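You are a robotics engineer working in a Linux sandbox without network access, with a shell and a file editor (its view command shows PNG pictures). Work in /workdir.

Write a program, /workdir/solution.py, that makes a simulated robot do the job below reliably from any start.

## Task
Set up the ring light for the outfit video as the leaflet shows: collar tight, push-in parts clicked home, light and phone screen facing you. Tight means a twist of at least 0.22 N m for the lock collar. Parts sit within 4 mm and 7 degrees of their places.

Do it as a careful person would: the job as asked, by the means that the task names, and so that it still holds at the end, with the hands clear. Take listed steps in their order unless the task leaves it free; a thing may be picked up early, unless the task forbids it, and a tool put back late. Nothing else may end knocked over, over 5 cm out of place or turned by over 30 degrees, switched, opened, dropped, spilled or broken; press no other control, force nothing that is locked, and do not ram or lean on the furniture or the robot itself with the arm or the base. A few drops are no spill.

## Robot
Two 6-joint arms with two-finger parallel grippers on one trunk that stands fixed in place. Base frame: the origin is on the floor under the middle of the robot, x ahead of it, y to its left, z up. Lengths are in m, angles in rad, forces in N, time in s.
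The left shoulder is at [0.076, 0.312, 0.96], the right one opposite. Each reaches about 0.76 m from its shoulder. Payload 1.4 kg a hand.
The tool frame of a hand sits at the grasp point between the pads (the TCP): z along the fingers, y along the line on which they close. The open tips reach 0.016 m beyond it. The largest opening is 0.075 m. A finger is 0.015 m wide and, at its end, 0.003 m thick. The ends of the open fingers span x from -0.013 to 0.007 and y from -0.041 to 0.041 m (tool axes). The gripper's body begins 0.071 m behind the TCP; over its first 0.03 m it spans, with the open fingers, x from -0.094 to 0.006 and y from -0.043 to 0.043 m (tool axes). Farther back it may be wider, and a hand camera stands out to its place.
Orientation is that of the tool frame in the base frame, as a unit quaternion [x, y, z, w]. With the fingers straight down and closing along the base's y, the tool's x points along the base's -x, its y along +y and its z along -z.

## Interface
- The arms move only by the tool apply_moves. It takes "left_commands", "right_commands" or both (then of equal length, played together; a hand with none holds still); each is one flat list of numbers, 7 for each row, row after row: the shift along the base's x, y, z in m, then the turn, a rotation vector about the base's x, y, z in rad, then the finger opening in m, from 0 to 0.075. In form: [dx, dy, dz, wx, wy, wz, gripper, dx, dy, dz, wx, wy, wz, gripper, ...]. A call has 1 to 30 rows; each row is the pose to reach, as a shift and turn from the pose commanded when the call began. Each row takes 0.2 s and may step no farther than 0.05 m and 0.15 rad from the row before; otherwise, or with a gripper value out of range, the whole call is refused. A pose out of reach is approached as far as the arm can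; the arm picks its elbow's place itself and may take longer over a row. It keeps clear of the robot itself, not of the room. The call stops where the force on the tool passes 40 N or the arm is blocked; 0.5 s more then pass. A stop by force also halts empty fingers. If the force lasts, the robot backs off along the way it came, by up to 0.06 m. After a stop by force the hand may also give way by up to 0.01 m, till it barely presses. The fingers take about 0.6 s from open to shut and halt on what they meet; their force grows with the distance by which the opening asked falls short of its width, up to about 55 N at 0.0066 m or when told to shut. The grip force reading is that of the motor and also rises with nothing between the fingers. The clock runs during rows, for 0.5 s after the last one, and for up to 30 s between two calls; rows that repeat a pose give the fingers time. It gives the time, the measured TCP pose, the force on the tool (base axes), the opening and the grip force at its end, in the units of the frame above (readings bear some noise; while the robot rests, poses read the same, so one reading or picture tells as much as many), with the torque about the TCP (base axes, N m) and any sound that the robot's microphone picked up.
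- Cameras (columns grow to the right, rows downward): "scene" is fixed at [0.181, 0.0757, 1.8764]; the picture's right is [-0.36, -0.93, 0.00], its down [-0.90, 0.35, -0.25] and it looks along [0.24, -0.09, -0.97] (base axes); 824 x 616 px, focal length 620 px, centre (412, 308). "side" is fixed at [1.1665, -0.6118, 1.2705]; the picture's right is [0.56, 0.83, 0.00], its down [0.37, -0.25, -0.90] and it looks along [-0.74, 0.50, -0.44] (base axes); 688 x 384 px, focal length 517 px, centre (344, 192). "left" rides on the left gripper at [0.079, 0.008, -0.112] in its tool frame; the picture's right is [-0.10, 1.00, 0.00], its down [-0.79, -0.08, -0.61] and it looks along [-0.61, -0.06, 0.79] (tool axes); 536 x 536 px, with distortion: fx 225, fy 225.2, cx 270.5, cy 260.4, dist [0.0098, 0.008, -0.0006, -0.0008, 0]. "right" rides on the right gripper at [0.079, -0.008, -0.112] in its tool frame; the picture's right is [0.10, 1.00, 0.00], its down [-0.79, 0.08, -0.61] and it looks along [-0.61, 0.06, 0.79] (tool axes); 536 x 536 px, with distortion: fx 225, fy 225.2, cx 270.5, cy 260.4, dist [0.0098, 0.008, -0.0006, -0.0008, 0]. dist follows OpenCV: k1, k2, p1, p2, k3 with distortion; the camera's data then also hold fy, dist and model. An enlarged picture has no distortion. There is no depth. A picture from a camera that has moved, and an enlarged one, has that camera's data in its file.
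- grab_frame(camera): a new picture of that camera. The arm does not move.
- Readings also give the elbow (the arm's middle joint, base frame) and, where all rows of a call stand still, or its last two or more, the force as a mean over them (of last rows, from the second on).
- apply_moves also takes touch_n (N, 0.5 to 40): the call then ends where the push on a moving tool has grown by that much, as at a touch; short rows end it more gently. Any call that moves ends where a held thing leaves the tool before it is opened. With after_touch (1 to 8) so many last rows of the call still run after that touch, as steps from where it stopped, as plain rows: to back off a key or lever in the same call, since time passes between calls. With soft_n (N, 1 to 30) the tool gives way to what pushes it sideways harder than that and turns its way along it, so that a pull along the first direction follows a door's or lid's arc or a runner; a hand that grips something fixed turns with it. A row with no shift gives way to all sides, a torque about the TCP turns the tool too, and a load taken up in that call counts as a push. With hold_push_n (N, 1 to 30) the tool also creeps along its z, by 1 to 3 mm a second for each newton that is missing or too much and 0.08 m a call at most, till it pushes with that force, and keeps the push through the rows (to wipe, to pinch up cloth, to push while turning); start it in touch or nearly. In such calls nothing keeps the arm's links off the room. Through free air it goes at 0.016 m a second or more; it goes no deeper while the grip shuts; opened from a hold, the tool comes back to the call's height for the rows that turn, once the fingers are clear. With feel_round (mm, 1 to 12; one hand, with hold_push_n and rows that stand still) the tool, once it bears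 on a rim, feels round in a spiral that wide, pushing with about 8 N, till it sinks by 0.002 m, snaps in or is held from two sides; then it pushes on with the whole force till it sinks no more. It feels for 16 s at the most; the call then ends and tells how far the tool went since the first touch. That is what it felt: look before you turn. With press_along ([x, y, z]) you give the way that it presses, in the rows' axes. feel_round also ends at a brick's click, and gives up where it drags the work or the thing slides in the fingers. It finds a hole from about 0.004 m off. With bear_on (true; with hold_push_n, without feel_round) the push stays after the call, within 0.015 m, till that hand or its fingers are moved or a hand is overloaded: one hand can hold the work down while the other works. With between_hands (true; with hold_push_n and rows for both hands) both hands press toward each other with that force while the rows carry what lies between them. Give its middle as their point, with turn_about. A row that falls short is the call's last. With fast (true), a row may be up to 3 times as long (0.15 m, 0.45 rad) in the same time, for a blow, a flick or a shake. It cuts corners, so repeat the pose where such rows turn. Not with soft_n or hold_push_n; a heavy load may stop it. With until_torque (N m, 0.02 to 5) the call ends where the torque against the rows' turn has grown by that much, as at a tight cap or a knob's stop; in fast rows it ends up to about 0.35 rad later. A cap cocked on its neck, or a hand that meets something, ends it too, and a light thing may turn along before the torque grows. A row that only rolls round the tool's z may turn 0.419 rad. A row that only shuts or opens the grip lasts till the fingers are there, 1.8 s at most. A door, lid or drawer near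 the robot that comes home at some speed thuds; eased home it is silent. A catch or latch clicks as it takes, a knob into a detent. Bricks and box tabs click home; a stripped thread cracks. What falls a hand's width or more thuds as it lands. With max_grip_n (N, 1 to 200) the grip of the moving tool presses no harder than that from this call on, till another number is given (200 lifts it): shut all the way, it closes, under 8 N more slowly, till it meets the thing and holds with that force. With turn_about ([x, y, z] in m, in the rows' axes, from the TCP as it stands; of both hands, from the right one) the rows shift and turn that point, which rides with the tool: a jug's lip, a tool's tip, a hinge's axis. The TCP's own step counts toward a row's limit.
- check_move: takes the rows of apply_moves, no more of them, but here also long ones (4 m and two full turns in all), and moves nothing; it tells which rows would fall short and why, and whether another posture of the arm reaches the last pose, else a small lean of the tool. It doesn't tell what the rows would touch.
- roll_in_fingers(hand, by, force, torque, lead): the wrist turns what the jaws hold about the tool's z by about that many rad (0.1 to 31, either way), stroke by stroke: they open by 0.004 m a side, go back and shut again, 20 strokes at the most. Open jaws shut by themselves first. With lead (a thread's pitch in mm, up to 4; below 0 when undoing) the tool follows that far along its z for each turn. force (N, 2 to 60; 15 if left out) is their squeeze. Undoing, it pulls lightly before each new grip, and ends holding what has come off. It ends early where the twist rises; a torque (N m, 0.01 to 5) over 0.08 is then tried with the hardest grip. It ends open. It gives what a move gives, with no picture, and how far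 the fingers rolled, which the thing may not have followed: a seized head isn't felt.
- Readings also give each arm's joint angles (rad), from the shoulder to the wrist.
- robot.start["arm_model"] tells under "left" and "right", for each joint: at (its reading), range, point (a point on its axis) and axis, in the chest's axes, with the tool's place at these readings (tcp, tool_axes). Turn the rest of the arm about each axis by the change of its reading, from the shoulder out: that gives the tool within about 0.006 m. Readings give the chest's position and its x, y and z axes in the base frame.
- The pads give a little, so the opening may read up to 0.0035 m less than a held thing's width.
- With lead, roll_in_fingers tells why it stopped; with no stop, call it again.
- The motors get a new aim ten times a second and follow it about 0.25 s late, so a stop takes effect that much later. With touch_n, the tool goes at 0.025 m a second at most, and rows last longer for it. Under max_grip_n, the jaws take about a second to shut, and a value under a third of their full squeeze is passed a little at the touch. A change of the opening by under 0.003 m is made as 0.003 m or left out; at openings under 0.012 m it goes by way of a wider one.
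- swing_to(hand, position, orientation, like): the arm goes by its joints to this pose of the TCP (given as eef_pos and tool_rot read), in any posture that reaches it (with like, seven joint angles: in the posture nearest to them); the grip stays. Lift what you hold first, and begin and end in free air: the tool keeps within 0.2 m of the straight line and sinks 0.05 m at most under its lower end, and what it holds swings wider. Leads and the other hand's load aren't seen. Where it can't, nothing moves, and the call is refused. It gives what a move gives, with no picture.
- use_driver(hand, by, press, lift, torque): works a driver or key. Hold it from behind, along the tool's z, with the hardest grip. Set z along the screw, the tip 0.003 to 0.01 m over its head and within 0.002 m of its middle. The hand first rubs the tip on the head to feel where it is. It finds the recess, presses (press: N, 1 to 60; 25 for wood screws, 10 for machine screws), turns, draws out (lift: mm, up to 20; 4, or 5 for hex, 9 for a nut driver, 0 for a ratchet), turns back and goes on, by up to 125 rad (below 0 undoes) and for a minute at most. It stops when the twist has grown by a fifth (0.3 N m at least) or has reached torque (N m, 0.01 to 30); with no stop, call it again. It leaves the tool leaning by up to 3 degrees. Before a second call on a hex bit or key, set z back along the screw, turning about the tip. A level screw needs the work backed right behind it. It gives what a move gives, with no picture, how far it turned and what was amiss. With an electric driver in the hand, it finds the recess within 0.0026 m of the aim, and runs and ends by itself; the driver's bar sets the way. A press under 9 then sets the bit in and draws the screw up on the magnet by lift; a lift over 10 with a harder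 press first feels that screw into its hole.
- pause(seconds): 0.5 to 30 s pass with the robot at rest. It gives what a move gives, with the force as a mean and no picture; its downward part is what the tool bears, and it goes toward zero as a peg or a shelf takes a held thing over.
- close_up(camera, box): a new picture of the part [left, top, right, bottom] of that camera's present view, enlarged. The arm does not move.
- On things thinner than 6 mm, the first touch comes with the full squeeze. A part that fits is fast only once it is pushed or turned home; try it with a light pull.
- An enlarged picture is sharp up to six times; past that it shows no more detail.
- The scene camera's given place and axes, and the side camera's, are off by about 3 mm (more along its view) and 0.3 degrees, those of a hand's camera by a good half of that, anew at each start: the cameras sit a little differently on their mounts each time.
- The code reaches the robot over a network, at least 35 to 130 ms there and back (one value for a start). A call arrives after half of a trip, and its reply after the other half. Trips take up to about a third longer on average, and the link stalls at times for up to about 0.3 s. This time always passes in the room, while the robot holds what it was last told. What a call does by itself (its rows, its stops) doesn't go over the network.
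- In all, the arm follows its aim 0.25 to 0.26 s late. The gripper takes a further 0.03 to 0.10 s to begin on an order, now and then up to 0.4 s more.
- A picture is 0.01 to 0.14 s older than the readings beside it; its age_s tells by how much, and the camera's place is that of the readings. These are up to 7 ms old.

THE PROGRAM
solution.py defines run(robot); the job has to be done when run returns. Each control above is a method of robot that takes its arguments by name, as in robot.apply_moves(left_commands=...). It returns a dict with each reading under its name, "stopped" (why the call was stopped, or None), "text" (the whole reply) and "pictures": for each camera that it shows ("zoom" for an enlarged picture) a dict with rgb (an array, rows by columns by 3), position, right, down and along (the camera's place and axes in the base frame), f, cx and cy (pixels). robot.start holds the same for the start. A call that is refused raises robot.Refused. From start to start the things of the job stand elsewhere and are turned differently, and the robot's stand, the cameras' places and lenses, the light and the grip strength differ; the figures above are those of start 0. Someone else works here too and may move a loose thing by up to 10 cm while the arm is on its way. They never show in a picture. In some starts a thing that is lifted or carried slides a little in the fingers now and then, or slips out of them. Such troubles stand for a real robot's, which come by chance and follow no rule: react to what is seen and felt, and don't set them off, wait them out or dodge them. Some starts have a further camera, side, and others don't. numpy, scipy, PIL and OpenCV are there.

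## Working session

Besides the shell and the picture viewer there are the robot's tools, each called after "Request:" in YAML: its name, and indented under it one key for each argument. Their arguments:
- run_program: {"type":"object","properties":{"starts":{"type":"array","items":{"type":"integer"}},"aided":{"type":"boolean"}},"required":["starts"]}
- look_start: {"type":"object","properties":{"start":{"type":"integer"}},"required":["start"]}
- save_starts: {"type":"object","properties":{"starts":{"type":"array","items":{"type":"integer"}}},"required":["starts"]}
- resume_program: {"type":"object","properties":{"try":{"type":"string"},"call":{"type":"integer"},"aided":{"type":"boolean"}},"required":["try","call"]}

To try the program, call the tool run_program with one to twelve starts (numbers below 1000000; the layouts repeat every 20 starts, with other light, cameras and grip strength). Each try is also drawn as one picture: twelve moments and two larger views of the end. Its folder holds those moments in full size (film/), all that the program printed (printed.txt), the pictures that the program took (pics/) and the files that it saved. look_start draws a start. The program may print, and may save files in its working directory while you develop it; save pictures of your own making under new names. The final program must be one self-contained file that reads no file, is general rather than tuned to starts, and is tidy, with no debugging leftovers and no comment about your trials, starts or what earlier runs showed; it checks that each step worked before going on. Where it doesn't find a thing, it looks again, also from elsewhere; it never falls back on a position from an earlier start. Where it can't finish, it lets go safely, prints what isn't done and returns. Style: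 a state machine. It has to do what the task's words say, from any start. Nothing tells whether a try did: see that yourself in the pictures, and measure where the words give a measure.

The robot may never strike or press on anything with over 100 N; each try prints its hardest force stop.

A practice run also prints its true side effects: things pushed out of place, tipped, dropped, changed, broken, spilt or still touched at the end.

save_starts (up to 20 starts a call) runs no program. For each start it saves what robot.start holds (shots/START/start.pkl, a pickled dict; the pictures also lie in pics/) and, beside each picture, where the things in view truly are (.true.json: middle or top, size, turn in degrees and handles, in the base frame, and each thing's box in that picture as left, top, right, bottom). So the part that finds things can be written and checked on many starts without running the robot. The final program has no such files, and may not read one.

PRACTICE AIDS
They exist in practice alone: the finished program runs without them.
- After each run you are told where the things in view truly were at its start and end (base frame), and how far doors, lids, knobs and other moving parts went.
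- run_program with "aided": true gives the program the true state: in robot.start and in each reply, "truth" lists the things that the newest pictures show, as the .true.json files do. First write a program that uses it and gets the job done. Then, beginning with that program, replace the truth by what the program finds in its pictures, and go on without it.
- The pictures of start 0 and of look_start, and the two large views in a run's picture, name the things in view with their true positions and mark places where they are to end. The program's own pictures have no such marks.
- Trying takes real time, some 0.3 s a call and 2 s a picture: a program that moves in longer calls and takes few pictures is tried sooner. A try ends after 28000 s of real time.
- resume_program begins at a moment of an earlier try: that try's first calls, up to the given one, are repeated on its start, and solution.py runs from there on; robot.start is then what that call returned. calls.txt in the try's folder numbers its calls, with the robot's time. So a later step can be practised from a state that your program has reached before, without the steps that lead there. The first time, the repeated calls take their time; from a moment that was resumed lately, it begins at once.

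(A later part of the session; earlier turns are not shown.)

Request:
run_program:
  starts: [22,23,26,27,28,29,30,31]
  aided: true

```text
start 22: the program ran to its end; ended at 1231 s after 756 calls; force stops 2, the hardest at 40 N; side effects: rl phone is still touched; picture: runs/037_start22/film.png
truly, at the start (base frame, m): light stand base middle [0.568, -0.028, 0.793], turned 84.0 degrees; shutter remote middle [0.518, -0.27, 0.755], turned 30.0 degrees; crossbar middle [0.363, 0.024, 0.745], turned 75.0 degrees; phone middle [0.515, 0.307, 0.8], turned -93.0 degrees; battery pack middle [0.416, -0.253, 0.742], turned -175.0 degrees; battery pack middle [0.402, -0.356, 0.742], turned 80.0 degrees; dimmer knob middle [0.326, -0.347, 0.734], turned -30.0 degrees; lock collar middle [0.509, -0.483, 0.736], turned 127.0 degrees; ring light middle [0.633, 0.256, 0.82], turned -93.0 degrees; phone cradle middle [0.509, 0.177, 0.768], turned -93.0 degrees; microphone middle [0.697, -0.26, 0.731], turned 29.0 degrees; microphone windshield middle [0.53, -0.343, 0.747], turned -74.0 degrees; beige felt board middle [0.517, -0.039, 0.731], turned -93.0 degrees
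truly, at the end (base frame, m): light stand base middle [0.428, -0.067, 0.793], turned -92.0 degrees; shutter remote middle [0.388, -0.163, 0.771], turned -91.0 degrees; crossbar middle [0.472, -0.068, 0.817], turned -92.0 degrees; phone middle [0.476, 0.067, 0.906], turned -91.0 degrees; battery pack middle [0.393, -0.042, 0.759], turned -92.0 degrees; battery pack middle [0.395, 0.026, 0.759], turned 88.0 degrees; dimmer knob middle [0.39, -0.107, 0.755], turned 82.0 degrees; lock collar middle [0.473, -0.068, 0.824], turned -168.0 degrees; ring light middle [0.473, -0.068, 0.932], turned -92.0 degrees; phone cradle middle [0.476, 0.067, 0.855], turned -90.0 degrees; microphone middle [0.468, -0.203, 0.855], turned 60.0 degrees; microphone windshield middle [0.468, -0.203, 0.885], turned -119.0 degrees; beige felt board middle [0.516, -0.042, 0.731], turned -93.0 degrees; leaflet middle [0.822, -0.086, 0.853], turned -91.0 degrees
SETBACK #49 the right arm cannot reach there
SETBACK #90 the right arm cannot reach there
olution.py", line 1002, in send
    stopped = self.world.move(**{self.side + '_commands': np.ravel(rows).tolist()}, **options)
  File "solution.py", line 1124, in move
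    return self.note(self.robot.apply_moves(**order))
                     ~~~~~~~~~~~~~~~~~~~~~~^^^^^^^^^
  File "solution.py", line 2595, in call
    r=f(**kw);s.n+=1;s.last=r
           ~~~~~~~~~~~~^^
Refused: 0.07540000000000001 is not a number from 0 to 0.075

start 23: the program ran to its end; ended at 1203 s after 759 calls; force stops 0; side effects: none; picture: runs/037_start23/film.png
truly, at the start (base frame, m): light stand base middle [0.462, -0.145, 0.793], turned 170.0 degrees; shutter remote middle [0.53, -0.46, 0.755], turned -169.0 degrees; crossbar middle [0.372, 0.122, 0.749], turned 111.0 degrees; phone middle [0.471, 0.259, 0.8], turned -89.0 degrees; battery pack middle [0.331, -0.356, 0.74], turned -2.0 degrees; battery pack middle [0.472, -0.361, 0.742], turned 51.0 degrees; dimmer knob middle [0.644, -0.452, 0.738], turned -16.0 degrees; lock collar middle [0.361, -0.458, 0.737], turned -106.0 degrees; ring light middle [0.592, 0.217, 0.82], turned -89.0 degrees; phone cradle middle [0.474, 0.129, 0.768], turned -89.0 degrees; microphone middle [0.416, -0.522, 0.74], turned 154.0 degrees; microphone windshield middle [0.637, -0.308, 0.747], turned 170.0 degrees; beige felt board middle [0.498, -0.085, 0.731], turned -89.0 degrees; floral shorts middle [0.459, 0.469, 0.754], its own corners (two of the hem, then the upper outer ends) [[0.449, 0.423, 0.721], [0.578, 0.432, 0.721], [0.578, 0.536, 0.725], [0.429, 0.562, 0.722]], the middle of its top edge [0.535, 0.489, 0.721], 18% lying open
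truly, at the end (base frame, m): light stand base middle [0.418, -0.121, 0.793], turned -91.0 degrees; shutter remote middle [0.38, -0.218, 0.771], turned -90.0 degrees; crossbar middle [0.462, -0.122, 0.817], turned -92.0 degrees; phone middle [0.466, 0.013, 0.905], turned -91.0 degrees; battery pack middle [0.382, -0.096, 0.758], turned 90.0 degrees; battery pack middle [0.383, -0.028, 0.759], turned 89.0 degrees; dimmer knob middle [0.381, -0.162, 0.755], turned -4.0 degrees; lock collar middle [0.463, -0.121, 0.824], turned -146.0 degrees; ring light middle [0.463, -0.121, 0.932], turned -91.0 degrees; phone cradle middle [0.467, 0.013, 0.855], turned -92.0 degrees; microphone middle [0.458, -0.257, 0.855], turned -77.0 degrees; microphone windshield middle [0.458, -0.257, 0.885], turned -113.0 degrees; floral shorts middle [0.459, 0.469, 0.754], its own corners (two of the hem, then the upper outer ends) [[0.449, 0.423, 0.721], [0.578, 0.432, 0.721], [0.578, 0.536, 0.725], [0.429, 0.562, 0.722]], the middle of its top edge [0.535, 0.489, 0.721], 18% lying open
SETBACK #76 the right arm finds no clear way
The stand is set up.

start 26: the program ran to its end; ended at 1118 s after 670 calls; force stops 0; side effects: none; picture: runs/037_start26/film.png
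truly, at the start (base frame, m): light stand base middle [0.545, -0.15, 0.793], turned -90.0 degrees; shutter remote middle [0.494, -0.429, 0.755], turned -27.0 degrees; crossbar middle [0.396, 0.147, 0.75], turned 98.0 degrees; phone middle [0.485, 0.195, 0.8], turned -90.0 degrees; battery pack middle [0.426, -0.543, 0.742], turned -65.0 degrees; battery pack middle [0.569, -0.336, 0.742], turned -51.0 degrees; dimmer knob middle [0.373, -0.29, 0.738], turned -55.0 degrees; lock collar middle [0.441, -0.372, 0.737], turned -115.0 degrees; ring light middle [0.605, 0.15, 0.82], turned -90.0 degrees; phone cradle middle [0.486, 0.065, 0.768], turned -90.0 degrees; microphone middle [0.654, -0.502, 0.74], turned -95.0 degrees; microphone windshield middle [0.569, -0.426, 0.747], turned -3.0 degrees; beige felt board middle [0.505, -0.15, 0.731], turned -90.0 degrees; floral shorts middle [0.459, 0.419, 0.754], its own corners (two of the hem, then the upper outer ends) [[0.449, 0.373, 0.721], [0.578, 0.382, 0.721], [0.578, 0.486, 0.725], [0.429, 0.512, 0.722]], the middle of its top edge [0.535, 0.439, 0.721], 18% lying open
truly, at the end (base frame, m): light stand base middle [0.426, -0.162, 0.793], turned -91.0 degrees; shutter remote middle [0.388, -0.26, 0.771], turned -91.0 degrees; crossbar middle [0.471, -0.163, 0.817], turned -92.0 degrees; phone middle [0.476, -0.028, 0.905], turned -92.0 degrees; battery pack middle [0.391, -0.137, 0.759], turned 90.0 degrees; battery pack middle [0.392, -0.069, 0.759], turned 89.0 degrees; dimmer knob middle [0.389, -0.203, 0.755], turned -50.0 degrees; lock collar middle [0.471, -0.163, 0.824], turned -99.0 degrees; ring light middle [0.472, -0.163, 0.932], turned -91.0 degrees; phone cradle middle [0.476, -0.029, 0.855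], turned -92.0 degrees; microphone middle [0.467, -0.298, 0.855], turned 153.0 degrees; microphone windshield middle [0.467, -0.298, 0.885], turned -96.0 degrees; floral shorts middle [0.459, 0.419, 0.754], its own corners (two of the hem, then the upper outer ends) [[0.449, 0.373, 0.721], [0.578, 0.382, 0.721], [0.578, 0.486, 0.725], [0.429, 0.512, 0.722]], the middle of its top edge [0.535, 0.439, 0.721], 18% lying open
The stand is set up.

start 27: the program ran to its end; ended at 336 s after 265 calls; force stops 1, the hardest at 40 N; side effects: rl bar on the floor; picture: runs/037_start27/film.png
truly, at the start (base frame, m): light stand base middle [0.514, 0.008, 0.793], turned 25.0 degrees; shutter remote middle [0.742, -0.155, 0.747], turned -178.0 degrees; crossbar middle [0.38, 0.299, 0.744], turned -79.0 degrees; phone middle [0.525, 0.349, 0.8], turned -90.0 degrees; battery pack middle [0.471, -0.198, 0.742], turned -168.0 degrees; battery pack middle [0.472, -0.399, 0.742], turned 60.0 degrees; dimmer knob middle [0.388, -0.17, 0.738], turned -94.0 degrees; lock collar middle [0.598, -0.309, 0.737], turned 177.0 degrees; ring light middle [0.645, 0.305, 0.82], turned -90.0 degrees; phone cradle middle [0.526, 0.219, 0.768], turned -90.0 degrees; microphone middle [0.505, -0.452, 0.735], turned 12.0 degrees; microphone windshield middle [0.659, -0.264, 0.747], turned -97.0 degrees; beige felt board middle [0.546, 0.005, 0.731], turned -90.0 degrees; floral shorts middle [0.509, 0.569, 0.754], its own corners (two of the hem, then the upper outer ends) [[0.499, 0.523, 0.721], [0.628, 0.532, 0.721], [0.628, 0.636, 0.725], [0.479, 0.662, 0.722]], the middle of its top edge [0.585, 0.589, 0.721], 18% lying open
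truly, at the end (base frame, m): light stand base middle [0.463, -0.104, 0.793], turned -88.0 degrees; shutter remote middle [0.742, -0.155, 0.747], turned -178.0 degrees; crossbar middle [0.186, 0.174, 0.041], turned -92.0 degrees; phone middle [0.525, 0.345, 0.8], turned -90.0 degrees; battery pack middle [0.424, -0.014, 0.759], turned -89.0 degrees; battery pack middle [0.426, -0.081, 0.759], turned 91.0 degrees; dimmer knob middle [0.487, -0.308, 0.738], turned -116.0 degrees; lock collar middle [0.597, -0.313, 0.737], turned 177.0 degrees; ring light middle [0.646, 0.299, 0.82], turned -90.0 degrees; phone cradle middle [0.526, 0.215, 0.768], turned -90.0 degrees; microphone middle [0.504, -0.457, 0.736], turned 14.0 degrees; microphone windshield middle [0.659, -0.269, 0.747], turned -97.0 degrees
SETBACK #224 no grip reaches the remote
SETBACK #238 no grip reaches the remote
SETBACK #251 no grip reaches the remote
SETBACK #265 no grip reaches the remote

start 28: the program ran to its end; ended at 394 s after 295 calls; force stops 0; side effects: none; picture: runs/037_start28/film.png
truly, at the start (base frame, m): light stand base middle [0.54, 0.004, 0.793], turned -91.0 degrees; shutter remote middle [0.653, -0.258, 0.755], turned 67.0 degrees; crossbar middle [0.371, 0.308, 0.75], turned -92.0 degrees; phone middle [0.488, 0.35, 0.8], turned -91.0 degrees; battery pack middle [0.518, -0.183, 0.742], turned 42.0 degrees; battery pack middle [0.447, -0.488, 0.733], turned -25.0 degrees; dimmer knob middle [0.312, -0.152, 0.729], turned 129.0 degrees; lock collar middle [0.383, -0.363, 0.737], turned 33.0 degrees; ring light middle [0.608, 0.303, 0.82], turned -91.0 degrees; phone cradle middle [0.486, 0.22, 0.768], turned -91.0 degrees; microphone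 middle [0.642, -0.214, 0.74], turned 0.0 degrees; microphone windshield middle [0.595, -0.374, 0.747], turned -137.0 degrees; beige felt board middle [0.5, 0.005, 0.731], turned -91.0 degrees; floral shorts middle [0.459, 0.569, 0.754], its own corners (two of the hem, then the upper outer ends) [[0.449, 0.523, 0.721], [0.578, 0.532, 0.721], [0.578, 0.636, 0.725], [0.429, 0.662, 0.722]], the middle of its top edge [0.535, 0.589, 0.721], 18% lying open
truly, at the end (base frame, m): light stand base middle [0.429, 0.003, 0.793], turned -93.0 degrees; shutter remote middle [0.387, -0.093, 0.771], turned -93.0 degrees; crossbar middle [0.368, 0.308, 0.75], turned -93.0 degrees; phone middle [0.484, 0.35, 0.8], turned -91.0 degrees; battery pack middle [0.397, 0.096, 0.759], turned 87.0 degrees; battery pack middle [0.394, 0.028, 0.759], turned 87.0 degrees; dimmer knob middle [0.312, -0.152, 0.729], turned 129.0 degrees; lock collar middle [0.379, -0.363, 0.737], turned 33.0 degrees; ring light middle [0.603, 0.302, 0.82], turned -91.0 degrees; phone cradle middle [0.482, 0.22, 0.768], turned -91.0 degrees; microphone middle [0.636, -0.219, 0.74], turned -91.0 degrees; microphone windshield middle [0.593, -0.376, 0.747], turned -44.0 degrees; beige felt board middle [0.495, 0.005, 0.731], turned -91.0 degrees; floral shorts middle [0.459, 0.569, 0.754], its own corners (two of the hem, then the upper outer ends) [[0.449, 0.523, 0.721], [0.578, 0.532, 0.721], [0.578, 0.636, 0.725], [0.429, 0.662, 0.722]], the middle of its top edge [0.535, 0.589, 0.721], 18% lying open
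SETBACK #69 the battery is not where it was
SETBACK #237 the fingers missed the knob
SETBACK #266 the fingers missed the knob
SETBACK #295 the fingers missed the knob

start 29: the program ran to its end; ended at 1199 s after 779 calls; force stops 1, the hardest at 40 N; side effects: none; picture: runs/037_start29/film.png
truly, at the start (base frame, m): light stand base middle [0.55, 0.063, 0.792], turned 1.0 degrees; shutter remote middle [0.342, -0.332, 0.755], turned -171.0 degrees; crossbar middle [0.365, 0.265, 0.75], turned -90.0 degrees; phone middle [0.467, 0.34, 0.8], turned -90.0 degrees; battery pack middle [0.465, -0.191, 0.742], turned 19.0 degrees; battery pack middle [0.354, -0.396, 0.742], turned 166.0 degrees; dimmer knob middle [0.478, -0.332, 0.738], turned 91.0 degrees; lock collar middle [0.579, -0.144, 0.737], turned 128.0 degrees; ring light middle [0.587, 0.296, 0.82], turned -90.0 degrees; phone cradle middle [0.468, 0.21, 0.768], turned -90.0 degrees; microphone middle [0.561, -0.382, 0.74], turned 177.0 degrees; microphone windshield middle [0.615, -0.492, 0.738], turned 157.0 degrees; beige felt board middle [0.489, -0.005, 0.731], turned -90.0 degrees; floral shorts middle [0.459, 0.569, 0.754], its own corners (two of the hem, then the upper outer ends) [[0.449, 0.523, 0.721], [0.578, 0.532, 0.721], [0.577, 0.636, 0.725], [0.429, 0.662, 0.722]], the middle of its top edge [0.535, 0.589, 0.721], 18% lying open
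truly, at the end (base frame, m): light stand base middle [0.409, -0.111, 0.793], turned -89.0 degrees; shutter remote middle [0.374, -0.209, 0.771], turned -89.0 degrees; crossbar middle [0.453, -0.111, 0.817], turned -89.0 degrees; phone middle [0.45, 0.025, 0.905], turned -89.0 degrees; battery pack middle [0.371, -0.02, 0.759], turned 91.0 degrees; battery pack middle [0.372, -0.088, 0.759], turned -89.0 degrees; dimmer knob middle [0.373, -0.154, 0.755], turned 24.0 degrees; lock collar middle [0.454, -0.11, 0.824], turned 95.0 degrees; ring light middle [0.454, -0.11, 0.932], turned -88.0 degrees; phone cradle middle [0.451, 0.024, 0.855], turned -89.0 degrees; microphone middle [0.456, -0.245, 0.855], turned 161.0 degrees; microphone windshield middle [0.456, -0.245, 0.885], turned -139.0 degrees; floral shorts middle [0.459, 0.569, 0.754], its own corners (two of the hem, then the upper outer ends) [[0.449, 0.523, 0.721], [0.578, 0.532, 0.721], [0.577, 0.636, 0.725], [0.429, 0.662, 0.722]], the middle of its top edge [0.535, 0.589, 0.721], 18% lying open
The stand is set up.

start 30: the program ran to its end; ended at 1201 s after 726 calls; force stops 0; side effects: none; picture: runs/037_start30/film.png
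truly, at the start (base frame, m): light stand base middle [0.545, -0.05, 0.793], turned -90.0 degrees; shutter remote middle [0.57, -0.394, 0.755], turned 36.0 degrees; crossbar middle [0.414, 0.003, 0.746], turned 96.0 degrees; phone middle [0.485, 0.295, 0.8], turned -90.0 degrees; battery pack middle [0.321, -0.305, 0.738], turned 3.0 degrees; battery pack middle [0.654, -0.255, 0.742], turned 10.0 degrees; dimmer knob middle [0.386, -0.203, 0.738], turned 149.0 degrees; lock collar middle [0.46, -0.378, 0.737], turned 178.0 degrees; ring light middle [0.605, 0.25, 0.82], turned -90.0 degrees; phone cradle middle [0.486, 0.165, 0.768], turned -90.0 degrees; microphone middle [0.508, -0.473, 0.74], turned 151.0 degrees; microphone windshield middle [0.389, -0.258, 0.747], turned -69.0 degrees; beige felt board middle [0.505, -0.05, 0.731], turned -90.0 degrees; floral shorts middle [0.459, 0.519, 0.754], its own corners (two of the hem, then the upper outer ends) [[0.449, 0.473, 0.721], [0.578, 0.482, 0.721], [0.578, 0.586, 0.725], [0.429, 0.612, 0.722]], the middle of its top edge [0.535, 0.539, 0.721], 18% lying open
truly, at the end (base frame, m): light stand base middle [0.43, -0.073, 0.793], turned -91.0 degrees; shutter remote middle [0.391, -0.17, 0.771], turned -92.0 degrees; crossbar middle [0.474, -0.075, 0.817], turned -92.0 degrees; phone middle [0.478, 0.061, 0.905], turned -92.0 degrees; battery pack middle [0.396, 0.02, 0.759], turned 89.0 degrees; battery pack middle [0.394, -0.048, 0.759], turned 88.0 degrees; dimmer knob middle [0.393, -0.114, 0.755], turned 87.0 degrees; lock collar middle [0.475, -0.074, 0.824], turned -135.0 degrees; ring light middle [0.475, -0.074, 0.932], turned -91.0 degrees; phone cradle middle [0.479, 0.06, 0.855], turned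 -92.0 degrees; microphone middle [0.47, -0.21, 0.855], turned -64.0 degrees; microphone windshield middle [0.47, -0.21, 0.885], turned 174.0 degrees; floral shorts middle [0.459, 0.519, 0.754], its own corners (two of the hem, then the upper outer ends) [[0.449, 0.473, 0.721], [0.578, 0.482, 0.721], [0.578, 0.586, 0.725], [0.429, 0.612, 0.722]], the middle of its top edge [0.535, 0.539, 0.721], 18% lying open
The stand is set up.

start 31: the program ran to its end; ended at 440 s after 318 calls; force stops 0; side effects: none; picture: runs/037_start31/film.png
truly, at the start (base frame, m): light stand base middle [0.506, -0.062, 0.793], turned -18.0 degrees; shutter remote middle [0.438, -0.209, 0.755], turned 170.0 degrees; crossbar middle [0.322, 0.283, 0.733], turned 89.0 degrees; phone middle [0.485, 0.345, 0.8], turned -90.0 degrees; battery pack middle [0.686, -0.267, 0.739], turned 113.0 degrees; battery pack middle [0.513, -0.308, 0.742], turned -178.0 degrees; dimmer knob middle [0.653, -0.204, 0.738], turned -158.0 degrees; lock collar middle [0.549, -0.394, 0.737], turned -122.0 degrees; ring light middle [0.605, 0.3, 0.82], turned -90.0 degrees; phone cradle middle [0.486, 0.215, 0.768], turned -90.0 degrees; microphone middle [0.316, -0.258, 0.731], turned 111.0 degrees; microphone windshield middle [0.456, -0.52, 0.738], turned 66.0 degrees; beige felt board middle [0.505, 0.0, 0.731], turned -90.0 degrees
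truly, at the end (base frame, m): light stand base middle [0.422, -0.041, 0.793], turned -92.0 degrees; shutter remote middle [0.382, -0.137, 0.771], turned -93.0 degrees; crossbar middle [0.322, 0.283, 0.733], turned 89.0 degrees; phone middle [0.484, 0.345, 0.8], turned -90.0 degrees; battery pack middle [0.387, -0.015, 0.759], turned 87.0 degrees; battery pack middle [0.39, 0.053, 0.759], turned -93.0 degrees; dimmer knob middle [0.385, -0.081, 0.755], turned -68.0 degrees; lock collar middle [0.547, -0.394, 0.737], turned -122.0 degrees; ring light middle [0.604, 0.3, 0.82], turned -90.0 degrees; phone cradle middle [0.484, 0.215, 0.768], turned -90.0 degrees; microphone middle [0.316, -0.258, 0.731], turned 111.0 degrees; microphone windshield middle [0.456, -0.52, 0.738], turned 66.0 degrees
SETBACK #284 no grip reaches the crossbar
SETBACK #296 no grip reaches the crossbar
SETBACK #307 no grip reaches the crossbar
SETBACK #318 no grip reaches the crossbar
```

```bash
cd /workdir/dev; for s in 22; do echo == $s; grep -E 'STATE|SETBACK|SEATED|PRESSED|PLAN|END|SAYS|REFUSED' ../runs/037_start$s/log.txt | cut -c1-150; done
```

```text
== 22
#0 STATE survey battery t 0.0 wall 0
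#37 STATE place_base battery t 70.7 wall 96
#39 PLAN crossbar right legs 1 price 35.1 w 0.027 tilt 23 -> 10 cpu0.7
#49 SETBACK the right arm cannot reach there in ['place_base', 'set_aside', 'set_down', 'travel', 'route']
#49 STATE recover battery t 97.2 wall 118
#51 STATE survey battery t 98.9 wall 121
#64 STATE carry_on battery t 108.0 wall 145
#64 PLAN crossbar right legs 1 price 15.3 w 0.0294 tilt 28 -> 12 cpu0.0
#74 STATE place_base battery t 130.9 wall 180
#74 PLAN crossbar right legs 1 price 40.0 w 0.027 tilt 9 -> 10 cpu0.8
#90 SETBACK the right arm cannot reach there in ['place_base', 'set_aside', 'set_down', 'let_go', 'line', 'straight']
#90 STATE recover battery t 162.8 wall 231
#92 STATE survey battery t 165.5 wall 235
#108 STATE place_base battery t 171.0 wall 259
#128 SAYS ['stopped in row 5 (right hand): the force on the tool passed its limit at 40 N (the readings are from after the stop); the commanded pose i
#137 STATE survey battery t 228.9 wall 344
#150 STATE place_base battery t 228.9 wall 356
#162 SAYS ['stopped in row 5 (left hand): the force on the tool passed its limit at 40 N (the readings are from after the stop); the commanded pose is
#171 STATE survey battery t 265.3 wall 399
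#184 STATE place_base battery t 265.3 wall 413
#206 STATE survey battery t 307.2 wall 469
#219 STATE place_base battery t 307.2 wall 485
#220 STATE fetch battery t 307.2 wall 487
#222 PLAN battery right legs 1 price 1.6 w 0.04 tilt 1 -> 0 cpu0.4
#231 STATE insert battery t 328.1 wall 506
#249 SAYS ['heard: snap']
#253 STATE inspect battery t 358.1 wall 556
#254 SEATED battery True True [-91.62 -37.02  19.15] tilt 0.5
#256 STATE fetch second battery t 358.1 wall 559
#258 PLAN second battery right legs 1 price 1.6 w 0.05 tilt 1 -> 0 cpu0.4
#267 STATE insert second battery t 374.6 wall 578
#283 SAYS ['heard: snap']
#287 STATE inspect second battery t 402.8 wall 628
#288 SEATED second battery True True [-23.65 -36.04  17.21] tilt 1.2
#290 STATE fetch remote t 402.8 wall 631
#292 PLAN remote right legs 1 price 2.5 w 0.032 tilt 10 -> 10 cpu0.2
#300 STATE insert remote t 418.9 wall 652
#317 STATE inspect remote t 444.0 wall 690
#318 SEATED remote True False [ 97.52 -36.5   15.83] tilt 0.8
#319 STATE fetch knob t 444.0 wall 692
#321 PLAN knob right legs 1 price 3.3 w 0.026000000000000002 tilt 24 -> 10 cpu1.7
#329 STATE insert knob t 458.8 wall 710
#346 SAYS ['heard: snap']
#350 STATE inspect knob t 487.7 wall 760
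#351 SEATED knob True True [ 41.84 -35.96  14.48] tilt 0.3
#352 STATE fetch crossbar t 487.7 wall 762
#352 PLAN crossbar right legs 2 price 72.1 w 0.027 tilt 1 -> 0 cpu0.6
#361 STATE relay crossbar t 504.5 wall 780
#371 STATE fetch crossbar t 525.9 wall 808
#371 PLAN crossbar right legs 1 price 7.5 w 0.032 tilt 2 -> 0 cpu0.3
#380 STATE insert crossbar t 541.5 wall 825
#396 STATE inspect crossbar t 571.4 wall 867
#397 SEATED crossbar True False [ 0.72 44.64 75.77] tilt 0.9
#398 STATE fetch collar t 571.4 wall 868
#400 PLAN collar right legs 1 price 2.5 w 0.038 tilt 15 -> 15 cpu1.2
#411 STATE insert collar t 592.7 wall 890
#431 STATE inspect collar t 620.4 wall 929
#432 SEATED collar True False [ 0.1  44.92 94.61] tilt 0.0
#432 STATE screw collar t 620.4 wall 930
#544 SAYS ['stopped in row 16 (right hand): the torque grew by the amount asked; the commanded pose is now the measured one']
#551 STATE fetch cradle t 907.5 wall 1361
#551 PLAN cradle left legs 1 price 1.4 w 0.0277 tilt 19 -> 20 cpu0.0
#562 STATE insert cradle t 927.3 wall 1380
#577 SAYS ['heard: snap']
#581 STATE inspect cradle t 951.1 wall 1420
#582 SEATED cradle True True [-134.74   -1.56   11.53] tilt 2.7
#584 STATE fetch microphone t 951.1 wall 1423
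#587 PLAN microphone right legs 2 price 59.7 w 0.022 tilt 28 -> 80 cpu1.1
#598 STATE relay microphone t 980.4 wall 1453
#607 STATE fetch microphone t 994.9 wall 1474
#607 PLAN microphone right legs 1 price 3.9 w 0.022 tilt 13 -> 80 cpu0.4
#618 STATE insert microphone t 1013.3 wall 1491
#632 SAYS ['heard: snap']
#636 STATE inspect microphone t 1040.0 wall 1530
#637 SEATED microphone True True [136.25   1.37  12.  ] tilt 1.4
#638 STATE fetch windshield t 1040.0 wall 1531
#640 PLAN windshield right legs 1 price 2.4 w 0.036000000000000004 tilt 50 -> 42 cpu0.3
#648 STATE insert windshield t 1057.0 wall 1548
#668 SAYS ['heard: snap']
#672 STATE inspect windshield t 1088.5 wall 1601
#673 SEATED windshield True True [ 1.07 -0.77 45.95] tilt 2.4
#674 STATE fetch ring light t 1088.5 wall 1602
#674 PLAN ring light left legs 1 price 2.4 w 0.029256937206060884 tilt 46 -> 45 cpu0.0
#684 STATE insert ring light t 1112.4 wall 1625
#708 STATE inspect ring light t 1154.4 wall 1685
#709 SEATED ring light True False [  3.33  45.86 110.92] tilt 1.2
#709 STATE press ring light t 1154.4 wall 1686
#709 PLAN ring light right legs 1 price 5.1 w 0.029256937206060884 tilt 19 -> 19 cpu0.0
#722 SAYS ['heard: snap']
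#726 PRESSED True
#726 STATE inspect ring light t 1186.5 wall 1724
#727 SEATED ring light True True [  2.26  45.78 106.43] tilt 1.3
#728 STATE fetch phone t 1186.5 wall 1726
#728 PLAN phone left legs 1 price 7.6 w 0.07 tilt 30 -> 28 cpu0.0
#738 STATE insert phone t 1207.6 wall 1747
```

```bash
cd /workdir; sed -n 95,357p src/b_shapes.py
```

```text
        triangles = np.concatenate([piece[ConvexHull(piece).simplices] for piece in self.pieces])
        return surface_points(triangles[:, [0, 1, 2, 2]], .016)


class Shape:
    """Lofts joined into one body."""

    def __init__(self, *lofts):
        self.lofts = lofts
        self.first_vertex = np.cumsum([0] + [len(loft.vertices) for loft in lofts])
        self.first_face = np.cumsum([0] + [len(loft.faces) for loft in lofts])
        self.vertices = np.concatenate([loft.vertices for loft in lofts])
        self.normals = np.concatenate([loft.normals for loft in lofts])
        self.sharp = np.concatenate([loft.sharp for loft in lofts])
        self.faces = np.concatenate([loft.faces + n for loft, n in zip(lofts, self.first_vertex)])
        self.edges = np.concatenate([loft.edges + n for loft, n in zip(lofts, self.first_vertex)])
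        self.sides = np.concatenate([loft.sides + n for loft, n in zip(lofts, self.first_face)])
        self.offsets = (self.normals * self.vertices[self.faces[:, 0]]).sum(1)
        self.low, self.high = self.vertices.min(0), self.vertices.max(0)
        self.middle = (self.low + self.high) / 2
        self.radius = norm(self.vertices - self.middle).max()

    def sway(self, mm):
        """The angles about its own axes that move its surface by so much."""
        half = (self.high - self.low) / 2
        return np.minimum(mm * MM / np.sqrt(half @ half - half ** 2), .25)

    def spread(self, mm, T):
        """Covariance of a twist about its middle, when it lies at T, that moves its surface by so much."""
        A = np.kron(np.eye(2), T[:3, :3]) * np.r_[[mm * MM] * 3, self.sway(mm)]
        return A @ A.T

    @cached_property
    def hulls(self):
        return Hulls(*[loft.prism() for loft in self.lofts if np.ptp(loft.local[:, 2]) > MM])

    @cached_property
    def cloud(self):
        return surface_points(self.vertices[self.faces], .005 if self.radius < .1 else .007)

    def cast(self, eye, points):
        """For the rays from eye to the points: the share of the way to the first hit (or inf), and the loft hit."""
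        rays = points - eye
        first, hit = np.full(len(rays), np.inf), np.full(len(rays), -1)
        depth = self.offsets - self.normals @ eye
        ways, corners = unit(rays), self.vertices - eye
        for k in range(len(self.lofts)):
            toward = unit(corners[self.first_vertex[k]:self.first_vertex[k + 1]])
            axis = unit(toward.mean(0))
            cone = (toward @ axis).min()
            near = np.flatnonzero(ways @ axis >= (cone - 1e-7 if cone > 0 else -1))
            front = self.first_face[k] + np.flatnonzero(depth[self.first_face[k]:self.first_face[k + 1]] < 0)
            if len(near) and len(front):
                quads = corners[self.faces[front]]
                walls = cross(np.roll(quads, -1, 1), quads)
                ray, face = np.nonzero(np.logical_and.reduce([rays[near] @ walls[:, n].T >= -1e-14 for n in range(4)]))
                ray, face = near[ray], front[face]
                share = depth[face] / np.minimum((rays[ray] * self.normals[face]).sum(1), -1e-12)
                np.minimum.at(first, ray, share)
                hit[ray[share <= first[ray]]] = k
        return first, hit

    def hides(self, T, eye, points):
        back = inv(T)
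        return self.cast(apply(back, eye), apply(back, points))[0] < 1 - 2 * MM / norm(points - eye)


def solid(low, high, foot=None, head=None):
    """Profile of a block, with a chamfer (inset, height) at its foot or head."""
    lower = [(low, foot[0]), (low + foot[1], 0)] if foot else [(low, 0)]
    upper = [(high - head[1], 0), (high, head[0])] if head else [(high, 0)]
    return [(low, None), *lower, *upper, (high, None)]


def tube(low, high, wall, lead=0):
    """Profile of a wall, with a lead-in at its upper inner edge."""
    rim = [(high, wall - lead), (high - 2, wall)] if lead else [(high, wall)]
    return [(low, 0), (high, 0), *rim, (low, wall), (low, 0)]


def box(x, y, z):
    return np.array(list(itertools.product(x, y, z))) * MM


def rod(axis, ends, centre, radius):
    """Corners of an eight-sided rod along a coordinate axis."""
    angles = (np.arange(8) + .5) * PI / 4
    ring = np.array(centre) + radius * 1.05 * np.c_[np.cos(angles), np.sin(angles)]
    return np.concatenate([np.insert(ring, axis, end, 1) for end in ends]) * MM


# ---------------------------------------------------------------------------------------------------------------------
# The robot's own body

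BLADE = np.array([(x, y, z) for z, back, thick in ((16.5, -8, 3.2), (-40, -62, 15)) for x in (6, back) for y in (0, thick)])
FINGER = (BLADE * MM, box((-66, 6), (0, 22), (-67, -40)), box((-101, -66), (0, 22), (-67, -47)))
PALM = (box((-96, 7), (-46, 46), (-91, -67)), rod(2, (-195, -91), (-44, 0), 30), box((-95, -70), (-14, 14), (-115, -91)))
CAMERA_STALK = box((-15, 72), (-12, 12), (-125, -113))
CAMERA_CASE = np.array([(x, y, z) for x, z in ((68, -120), (86, -102), (104, -120), (86, -138)) for y in (-21, 21)]) * MM
LIMBS = {1: Hulls(box((-36, 36), (-38, 38), (30, 295))),
         2: Hulls(box((-92, -28), (-36, 36), (40, 275))),
         3: Hulls(rod(0, (-100, 0), (0, 74), 35), box((-85, 35), (-36, 36), (-30, 45)))}
STAND = Hulls(box((100, 130), (-400, 400), (-110, -66)))
_hands = {}


def hand_hulls(opening, camera=True):
    """The gripper in the tool frame."""
    key = round(opening / MM), camera
    if key not in _hands:
        fingers = [(piece + [0, key[0] * MM / 2, 0]) * [1, side, 1] for piece in FINGER for side in (-1, 1)]
        _hands[key] = Hulls(*fingers, *PALM, *([CAMERA_STALK, CAMERA_CASE] if camera else []))
    return _hands[key]


# ---------------------------------------------------------------------------------------------------------------------
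# The parts. Each has its origin under its middle and its front toward -y, as it stands in the finished stand.

OPEN = .075
X, Y, Z = (1, 0, 0), (0, 1, 0), (0, 0, 1)
FINGERTIP = np.array([-.001, 0, .015])


@dataclass
class Hold:
    """Grips on one spot of a part, at any pitch, that close along a direction (None: along any radius)."""
    closing: tuple
    spot: tuple
    width: float
    cost: float = 0.
    pad: float = -1.


@dataclass(eq=False)
class Kind:
    shape: Shape
    turns: int = 1
    holds: tuple = ()
    rests: tuple = ((0, 0, 1),)
    mass: float = .03
    squeeze: float = 200.
    squash: float = 0.
    loose: bool = True
    thin: bool = False

    @cached_property
    def symmetries(self):
        return turn(2, np.arange(self.turns) * 2 * PI / self.turns)

    @property
    def round(self):
        return self.turns > 4

    @cached_property
    def grips(self):
        """Tool poses in the part's frame that the part itself leaves free, with their widths and costs."""
        found = []
        pitches = turn(1, np.radians(np.arange(0, 360, 10)))
        for hold in self.holds:
            width = hold.width * MM
            hand = hand_hulls(min(width + .014, OPEN))
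            needed = min(.004, (OPEN - width) / 2 - .001)
            ways = [hold.closing, np.negative(hold.closing)] if hold.closing else turn(2, np.arange(24) * PI / 12)[:, :3, 0]
            for way, pitch, (depth, cost) in itertools.product(ways, pitches, GRIP_DEPTHS):
                T = shift(np.array(hold.spot) * MM) @ inv(upright(way)) @ turn(0, PI / 2) @ pitch
                T = T @ shift([-hold.pad * MM, 0, -depth])
                if hand.gap(T, self.shape.cloud, .005) > needed:
                    found.append((T, width, hold.cost + cost))
        return tuple(map(np.array, zip(*found)))


def band_hold(bearing, slant):
    """A grip on the ring's band, so far round from its top, that is slanted from its rims toward its faces."""
    outward = np.array([np.sin(bearing), 0, np.cos(bearing)])
    closing = outward * np.cos(slant) + [0, np.sin(slant), 0]
    return Hold(tuple(closing), 68 * outward + [0, -1, 103], 25 * np.cos(slant) + 18 * np.sin(slant), 1 + 2 * abs(bearing), -4.)


GRIP_DEPTHS = ((.001, 0.), (.006, .15), (.0105, .6))
SIDES = ((1, 0, 0), (-1, 0, 0), (0, 1, 0), (0, -1, 0))
FLAT = ((0, 0, 1), (0, 0, -1))
POST = (0, 45, 0)
BAYS = ((-92, -36, 0), (-24, -36, 0))
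PIN = (42, -36, 0)
DOCK = (98, -36, 0)
SOCKET = 135.6

BASE = Kind(Shape(
    Loft('white', (130, 75, 12), solid(0, 15, head=(2.5, 3))),
    *[Loft('black', (23.6, 28.6, 3), tube(15, 25, 2.9, 1.8), bay) for bay in BAYS],
    *[Loft('yellow', (2, 8, .2), solid(15, 15.3), np.add(bay, (x, 0, 0))) for bay in BAYS for x in (-8, 8)],
    Loft('grey', 2.8, solid(15, 27), PIN),
    Loft('black', (19.6, 10.6, 5), tube(15, 30.6, 2.9, 1.8), DOCK),
    Loft('copper', (13, 13, 2), [(15, None), (15, -4.3), (25, 0), (73.2, 0), (73.2, None)], POST),
    Loft('copper', (9.25, 9.25, .5), solid(73.2, 85, head=(1.8, 3)), POST),
    Loft('grey', 7.5, solid(85, 109), POST),
    Loft('grey', (4.6, 4.6, .5), solid(109, 129, head=(1.5, 3)), POST)),
    holds=(Hold(X, (0, 45, 55), 29), Hold(Y, (0, 45, 55), 29)), mass=0.)
BATTERY = Kind(Shape(
    Loft('blue', (20, 25, 2), solid(0, 25.3, (1.5, 2), (1.5, 2.3))),
    Loft('white', (12, 17, .2), tube(25.3, 25.4, 1.27)),
    Loft('white', (7.3, 2.85, .2), solid(25.3, 25.4))),
    2, (Hold(X, (0, 0, 18), 40), Hold(Y, (0, 0, 18), 50), Hold(X, (0, 0, 12), 40, .5), Hold(Y, (0, 0, 12), 50, .5)),
    FLAT + SIDES)
REMOTE = Kind(Shape(
    Loft('yellow', (16, 7, 3.3), solid(0, 52, (1.7, 1.9), (2.1, 4.1))),
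    Loft('black', 8, solid(7, 7.5), (0, 0, 34), tipped=True)),
    1, (Hold(X, (0, 0, 38), 32), Hold(X, (0, 0, 26), 32, .3), Hold(X, (0, 0, 12), 32, 1), Hold(Z, (0, 0, 26), 52, 1)),
    FLAT + SIDES)
KNOB = Kind(Shape(
    Loft('copper', 13, [(12, None), (12, 10), (0, 10), (0, 0), (14.9, 0), (19, .94), (19, None)])),
    24, (Hold(None, (0, 0, 10), 26), Hold(None, (0, 0, 15), 26, .8), Hold(Z, (0, 0, 9.5), 19, 1)), FLAT + SIDES[:1])
COLLAR = Kind(Shape(
    Loft('copper', 19, [(0, 10.7), (0, 1), (1, 0), (15, 0), (16, 1), (16, 10.7), (0, 10.7)], crease=40)),
    24, (Hold(None, (0, 0, 9), 38), Hold(None, (0, 0, 13), 38, .8), Hold(Z, (0, 0, 8), 16, 1)), FLAT + SIDES[:1])
MICROPHONE = Kind(Shape(
    Loft('grey', 4, solid(0, 14.2, (1.4, 2))),
    Loft('grey', 11, solid(14.2, 46, (2, 2))),
    Loft('grey', 10, solid(46, 78, head=(3.1, 4.9)))),
    24, (Hold(None, (0, 0, 36), 22), Hold(None, (0, 0, 60), 20, .3)), SIDES[:1])
WINDSHIELD = Kind(Shape(
    Loft('red', 18, [(32, None), (32, 7), (3, 7), (0, 5.1), (0, 2.1), (3, 0), (30.3, 0), (38.2, 2), (44, 9.4), (44, None)])),
    24, (Hold(None, (0, 0, 22), 36),), FLAT[:1] + SIDES[:1], .005, 30., .006)
CROSSBAR = Kind(Shape(
    Loft('black', (16, 16, 6), tube(0, 11.4, 6)),
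    *[Loft('black', (67.5, 13.46, 1), solid(0, 11.4), (x, 0, 0)) for x in (-83.5, 83.5)],
    Loft('copper', (11.27, 11.27, 4.5), tube(11.4, 26, 4.7, 1.8), (-SOCKET, 0, 0)),
    Loft('grey', 10.27, tube(11.4, 26, 6, 1.8), (SOCKET, 0, 0))),
    1, (Hold(Y, (0, 0, 6), 32), Hold(Y, (-30, 0, 6), 27, 2), Hold(Y, (30, 0, 6), 27, 2)), FLAT + SIDES[2:], .1)
CRADLE = Kind(Shape(
    Loft('white', (6, 6, .5), solid(0, 15.3, (1.2, 2))),
    Loft('white', (39.8, 8.6, 1), solid(15.3, 17.6)),
    Loft('white', (39.9, 8.7, 4), tube(17.6, 40.4, 3.6, 1.9)),
    Loft('white', (13.84, 1.67, 1), solid(40.4, 78), (0, 7.47, 0))),
    1, (Hold(Y, (0, 0, 30), 17.4), Hold(X, (0, 7.47, 58), 27.7, 1)), SIDES[2:], loose=False)
RING = Kind(Shape(
    Loft('black', 80, [(-8.15, 25), (-8.15, 0), (5.23, 0), (5.23, 25), (-8.15, 25)], (0, 0, 103), tipped=True),
    Loft('white', 80, [(5.23, 25), (5.23, 0), (10.44, 2), (10.44, 23), (5.23, 25)], (0, 0, 103), tipped=True),
    Loft('black', (9, 9, 3), tube(0, 17, 3.7)),
    Loft('black', (11, 9, 1), solid(17, 26))),
    1, (Hold(Y, (0, -1, 170.5), 18.6), *[band_hold(*np.radians(angles)) for angles in itertools.product(
        (0, -25, 25, -55, 55, -90, 90), (0, 30, 42, 54))]), SIDES[2:], .1, loose=False)
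PHONE = Kind(Shape(
    Loft('pink', (35, 4, 2.5), solid(0, 142, (1.5, 2), (1.5, 3))),
    Loft('black', (33.1, 67.1, .3), solid(4, 4.2), (0, 0, 71.1), tipped=True)),
    1, (Hold(Y, (0, 0, 122), 8), Hold(X, (0, 0, 115), 70, 7), Hold(X, (0, 0, 71), 70, 7)), SIDES[2:], .15, loose=False,
    thin=True)

TABLE_HEIGHT = .72
BOARD_HEIGHT = .009
RESTS = ((-360, -120, 0), (-180, -120, 0))
REST_SIZE = (6, 25, 6)
BOARD = Kind(Shape(
    Loft('wood', (440, 165, .5), tube(-9, 1, 5)),
    Loft('wood', (42, 11, 4), tube(0, 12, 4), (-345, -20, 0)),
    Loft('wood', (11.5, 11.5, 4), tube(0, 12, 4), (-215, -20, 0)),
    *[Loft('wood', (*REST_SIZE[:2], .5), solid(0, REST_SIZE[2]), rest) for rest in RESTS],
    Loft('wood', 12, tube(0, 13, 6.5), (220, 76, 0)),
    Loft('wood', (21.5, 12, 4), tube(0, 12, 4), (370, -22, 0))), loose=False)
HOLDERS = {RING: (-300, 100, 0), PHONE: (-345, -20, 0), CRADLE: (-215, -20, 0)}
LEAFLET = Kind(Shape(
    Loft('white', (210, 148.5, .2), solid(-2, 0), (0, 74.2, 130), tipped=2 / 3),
    Loft('white', (210, 95, .2), solid(0, 3), (0, 95, 0))), loose=False)
```

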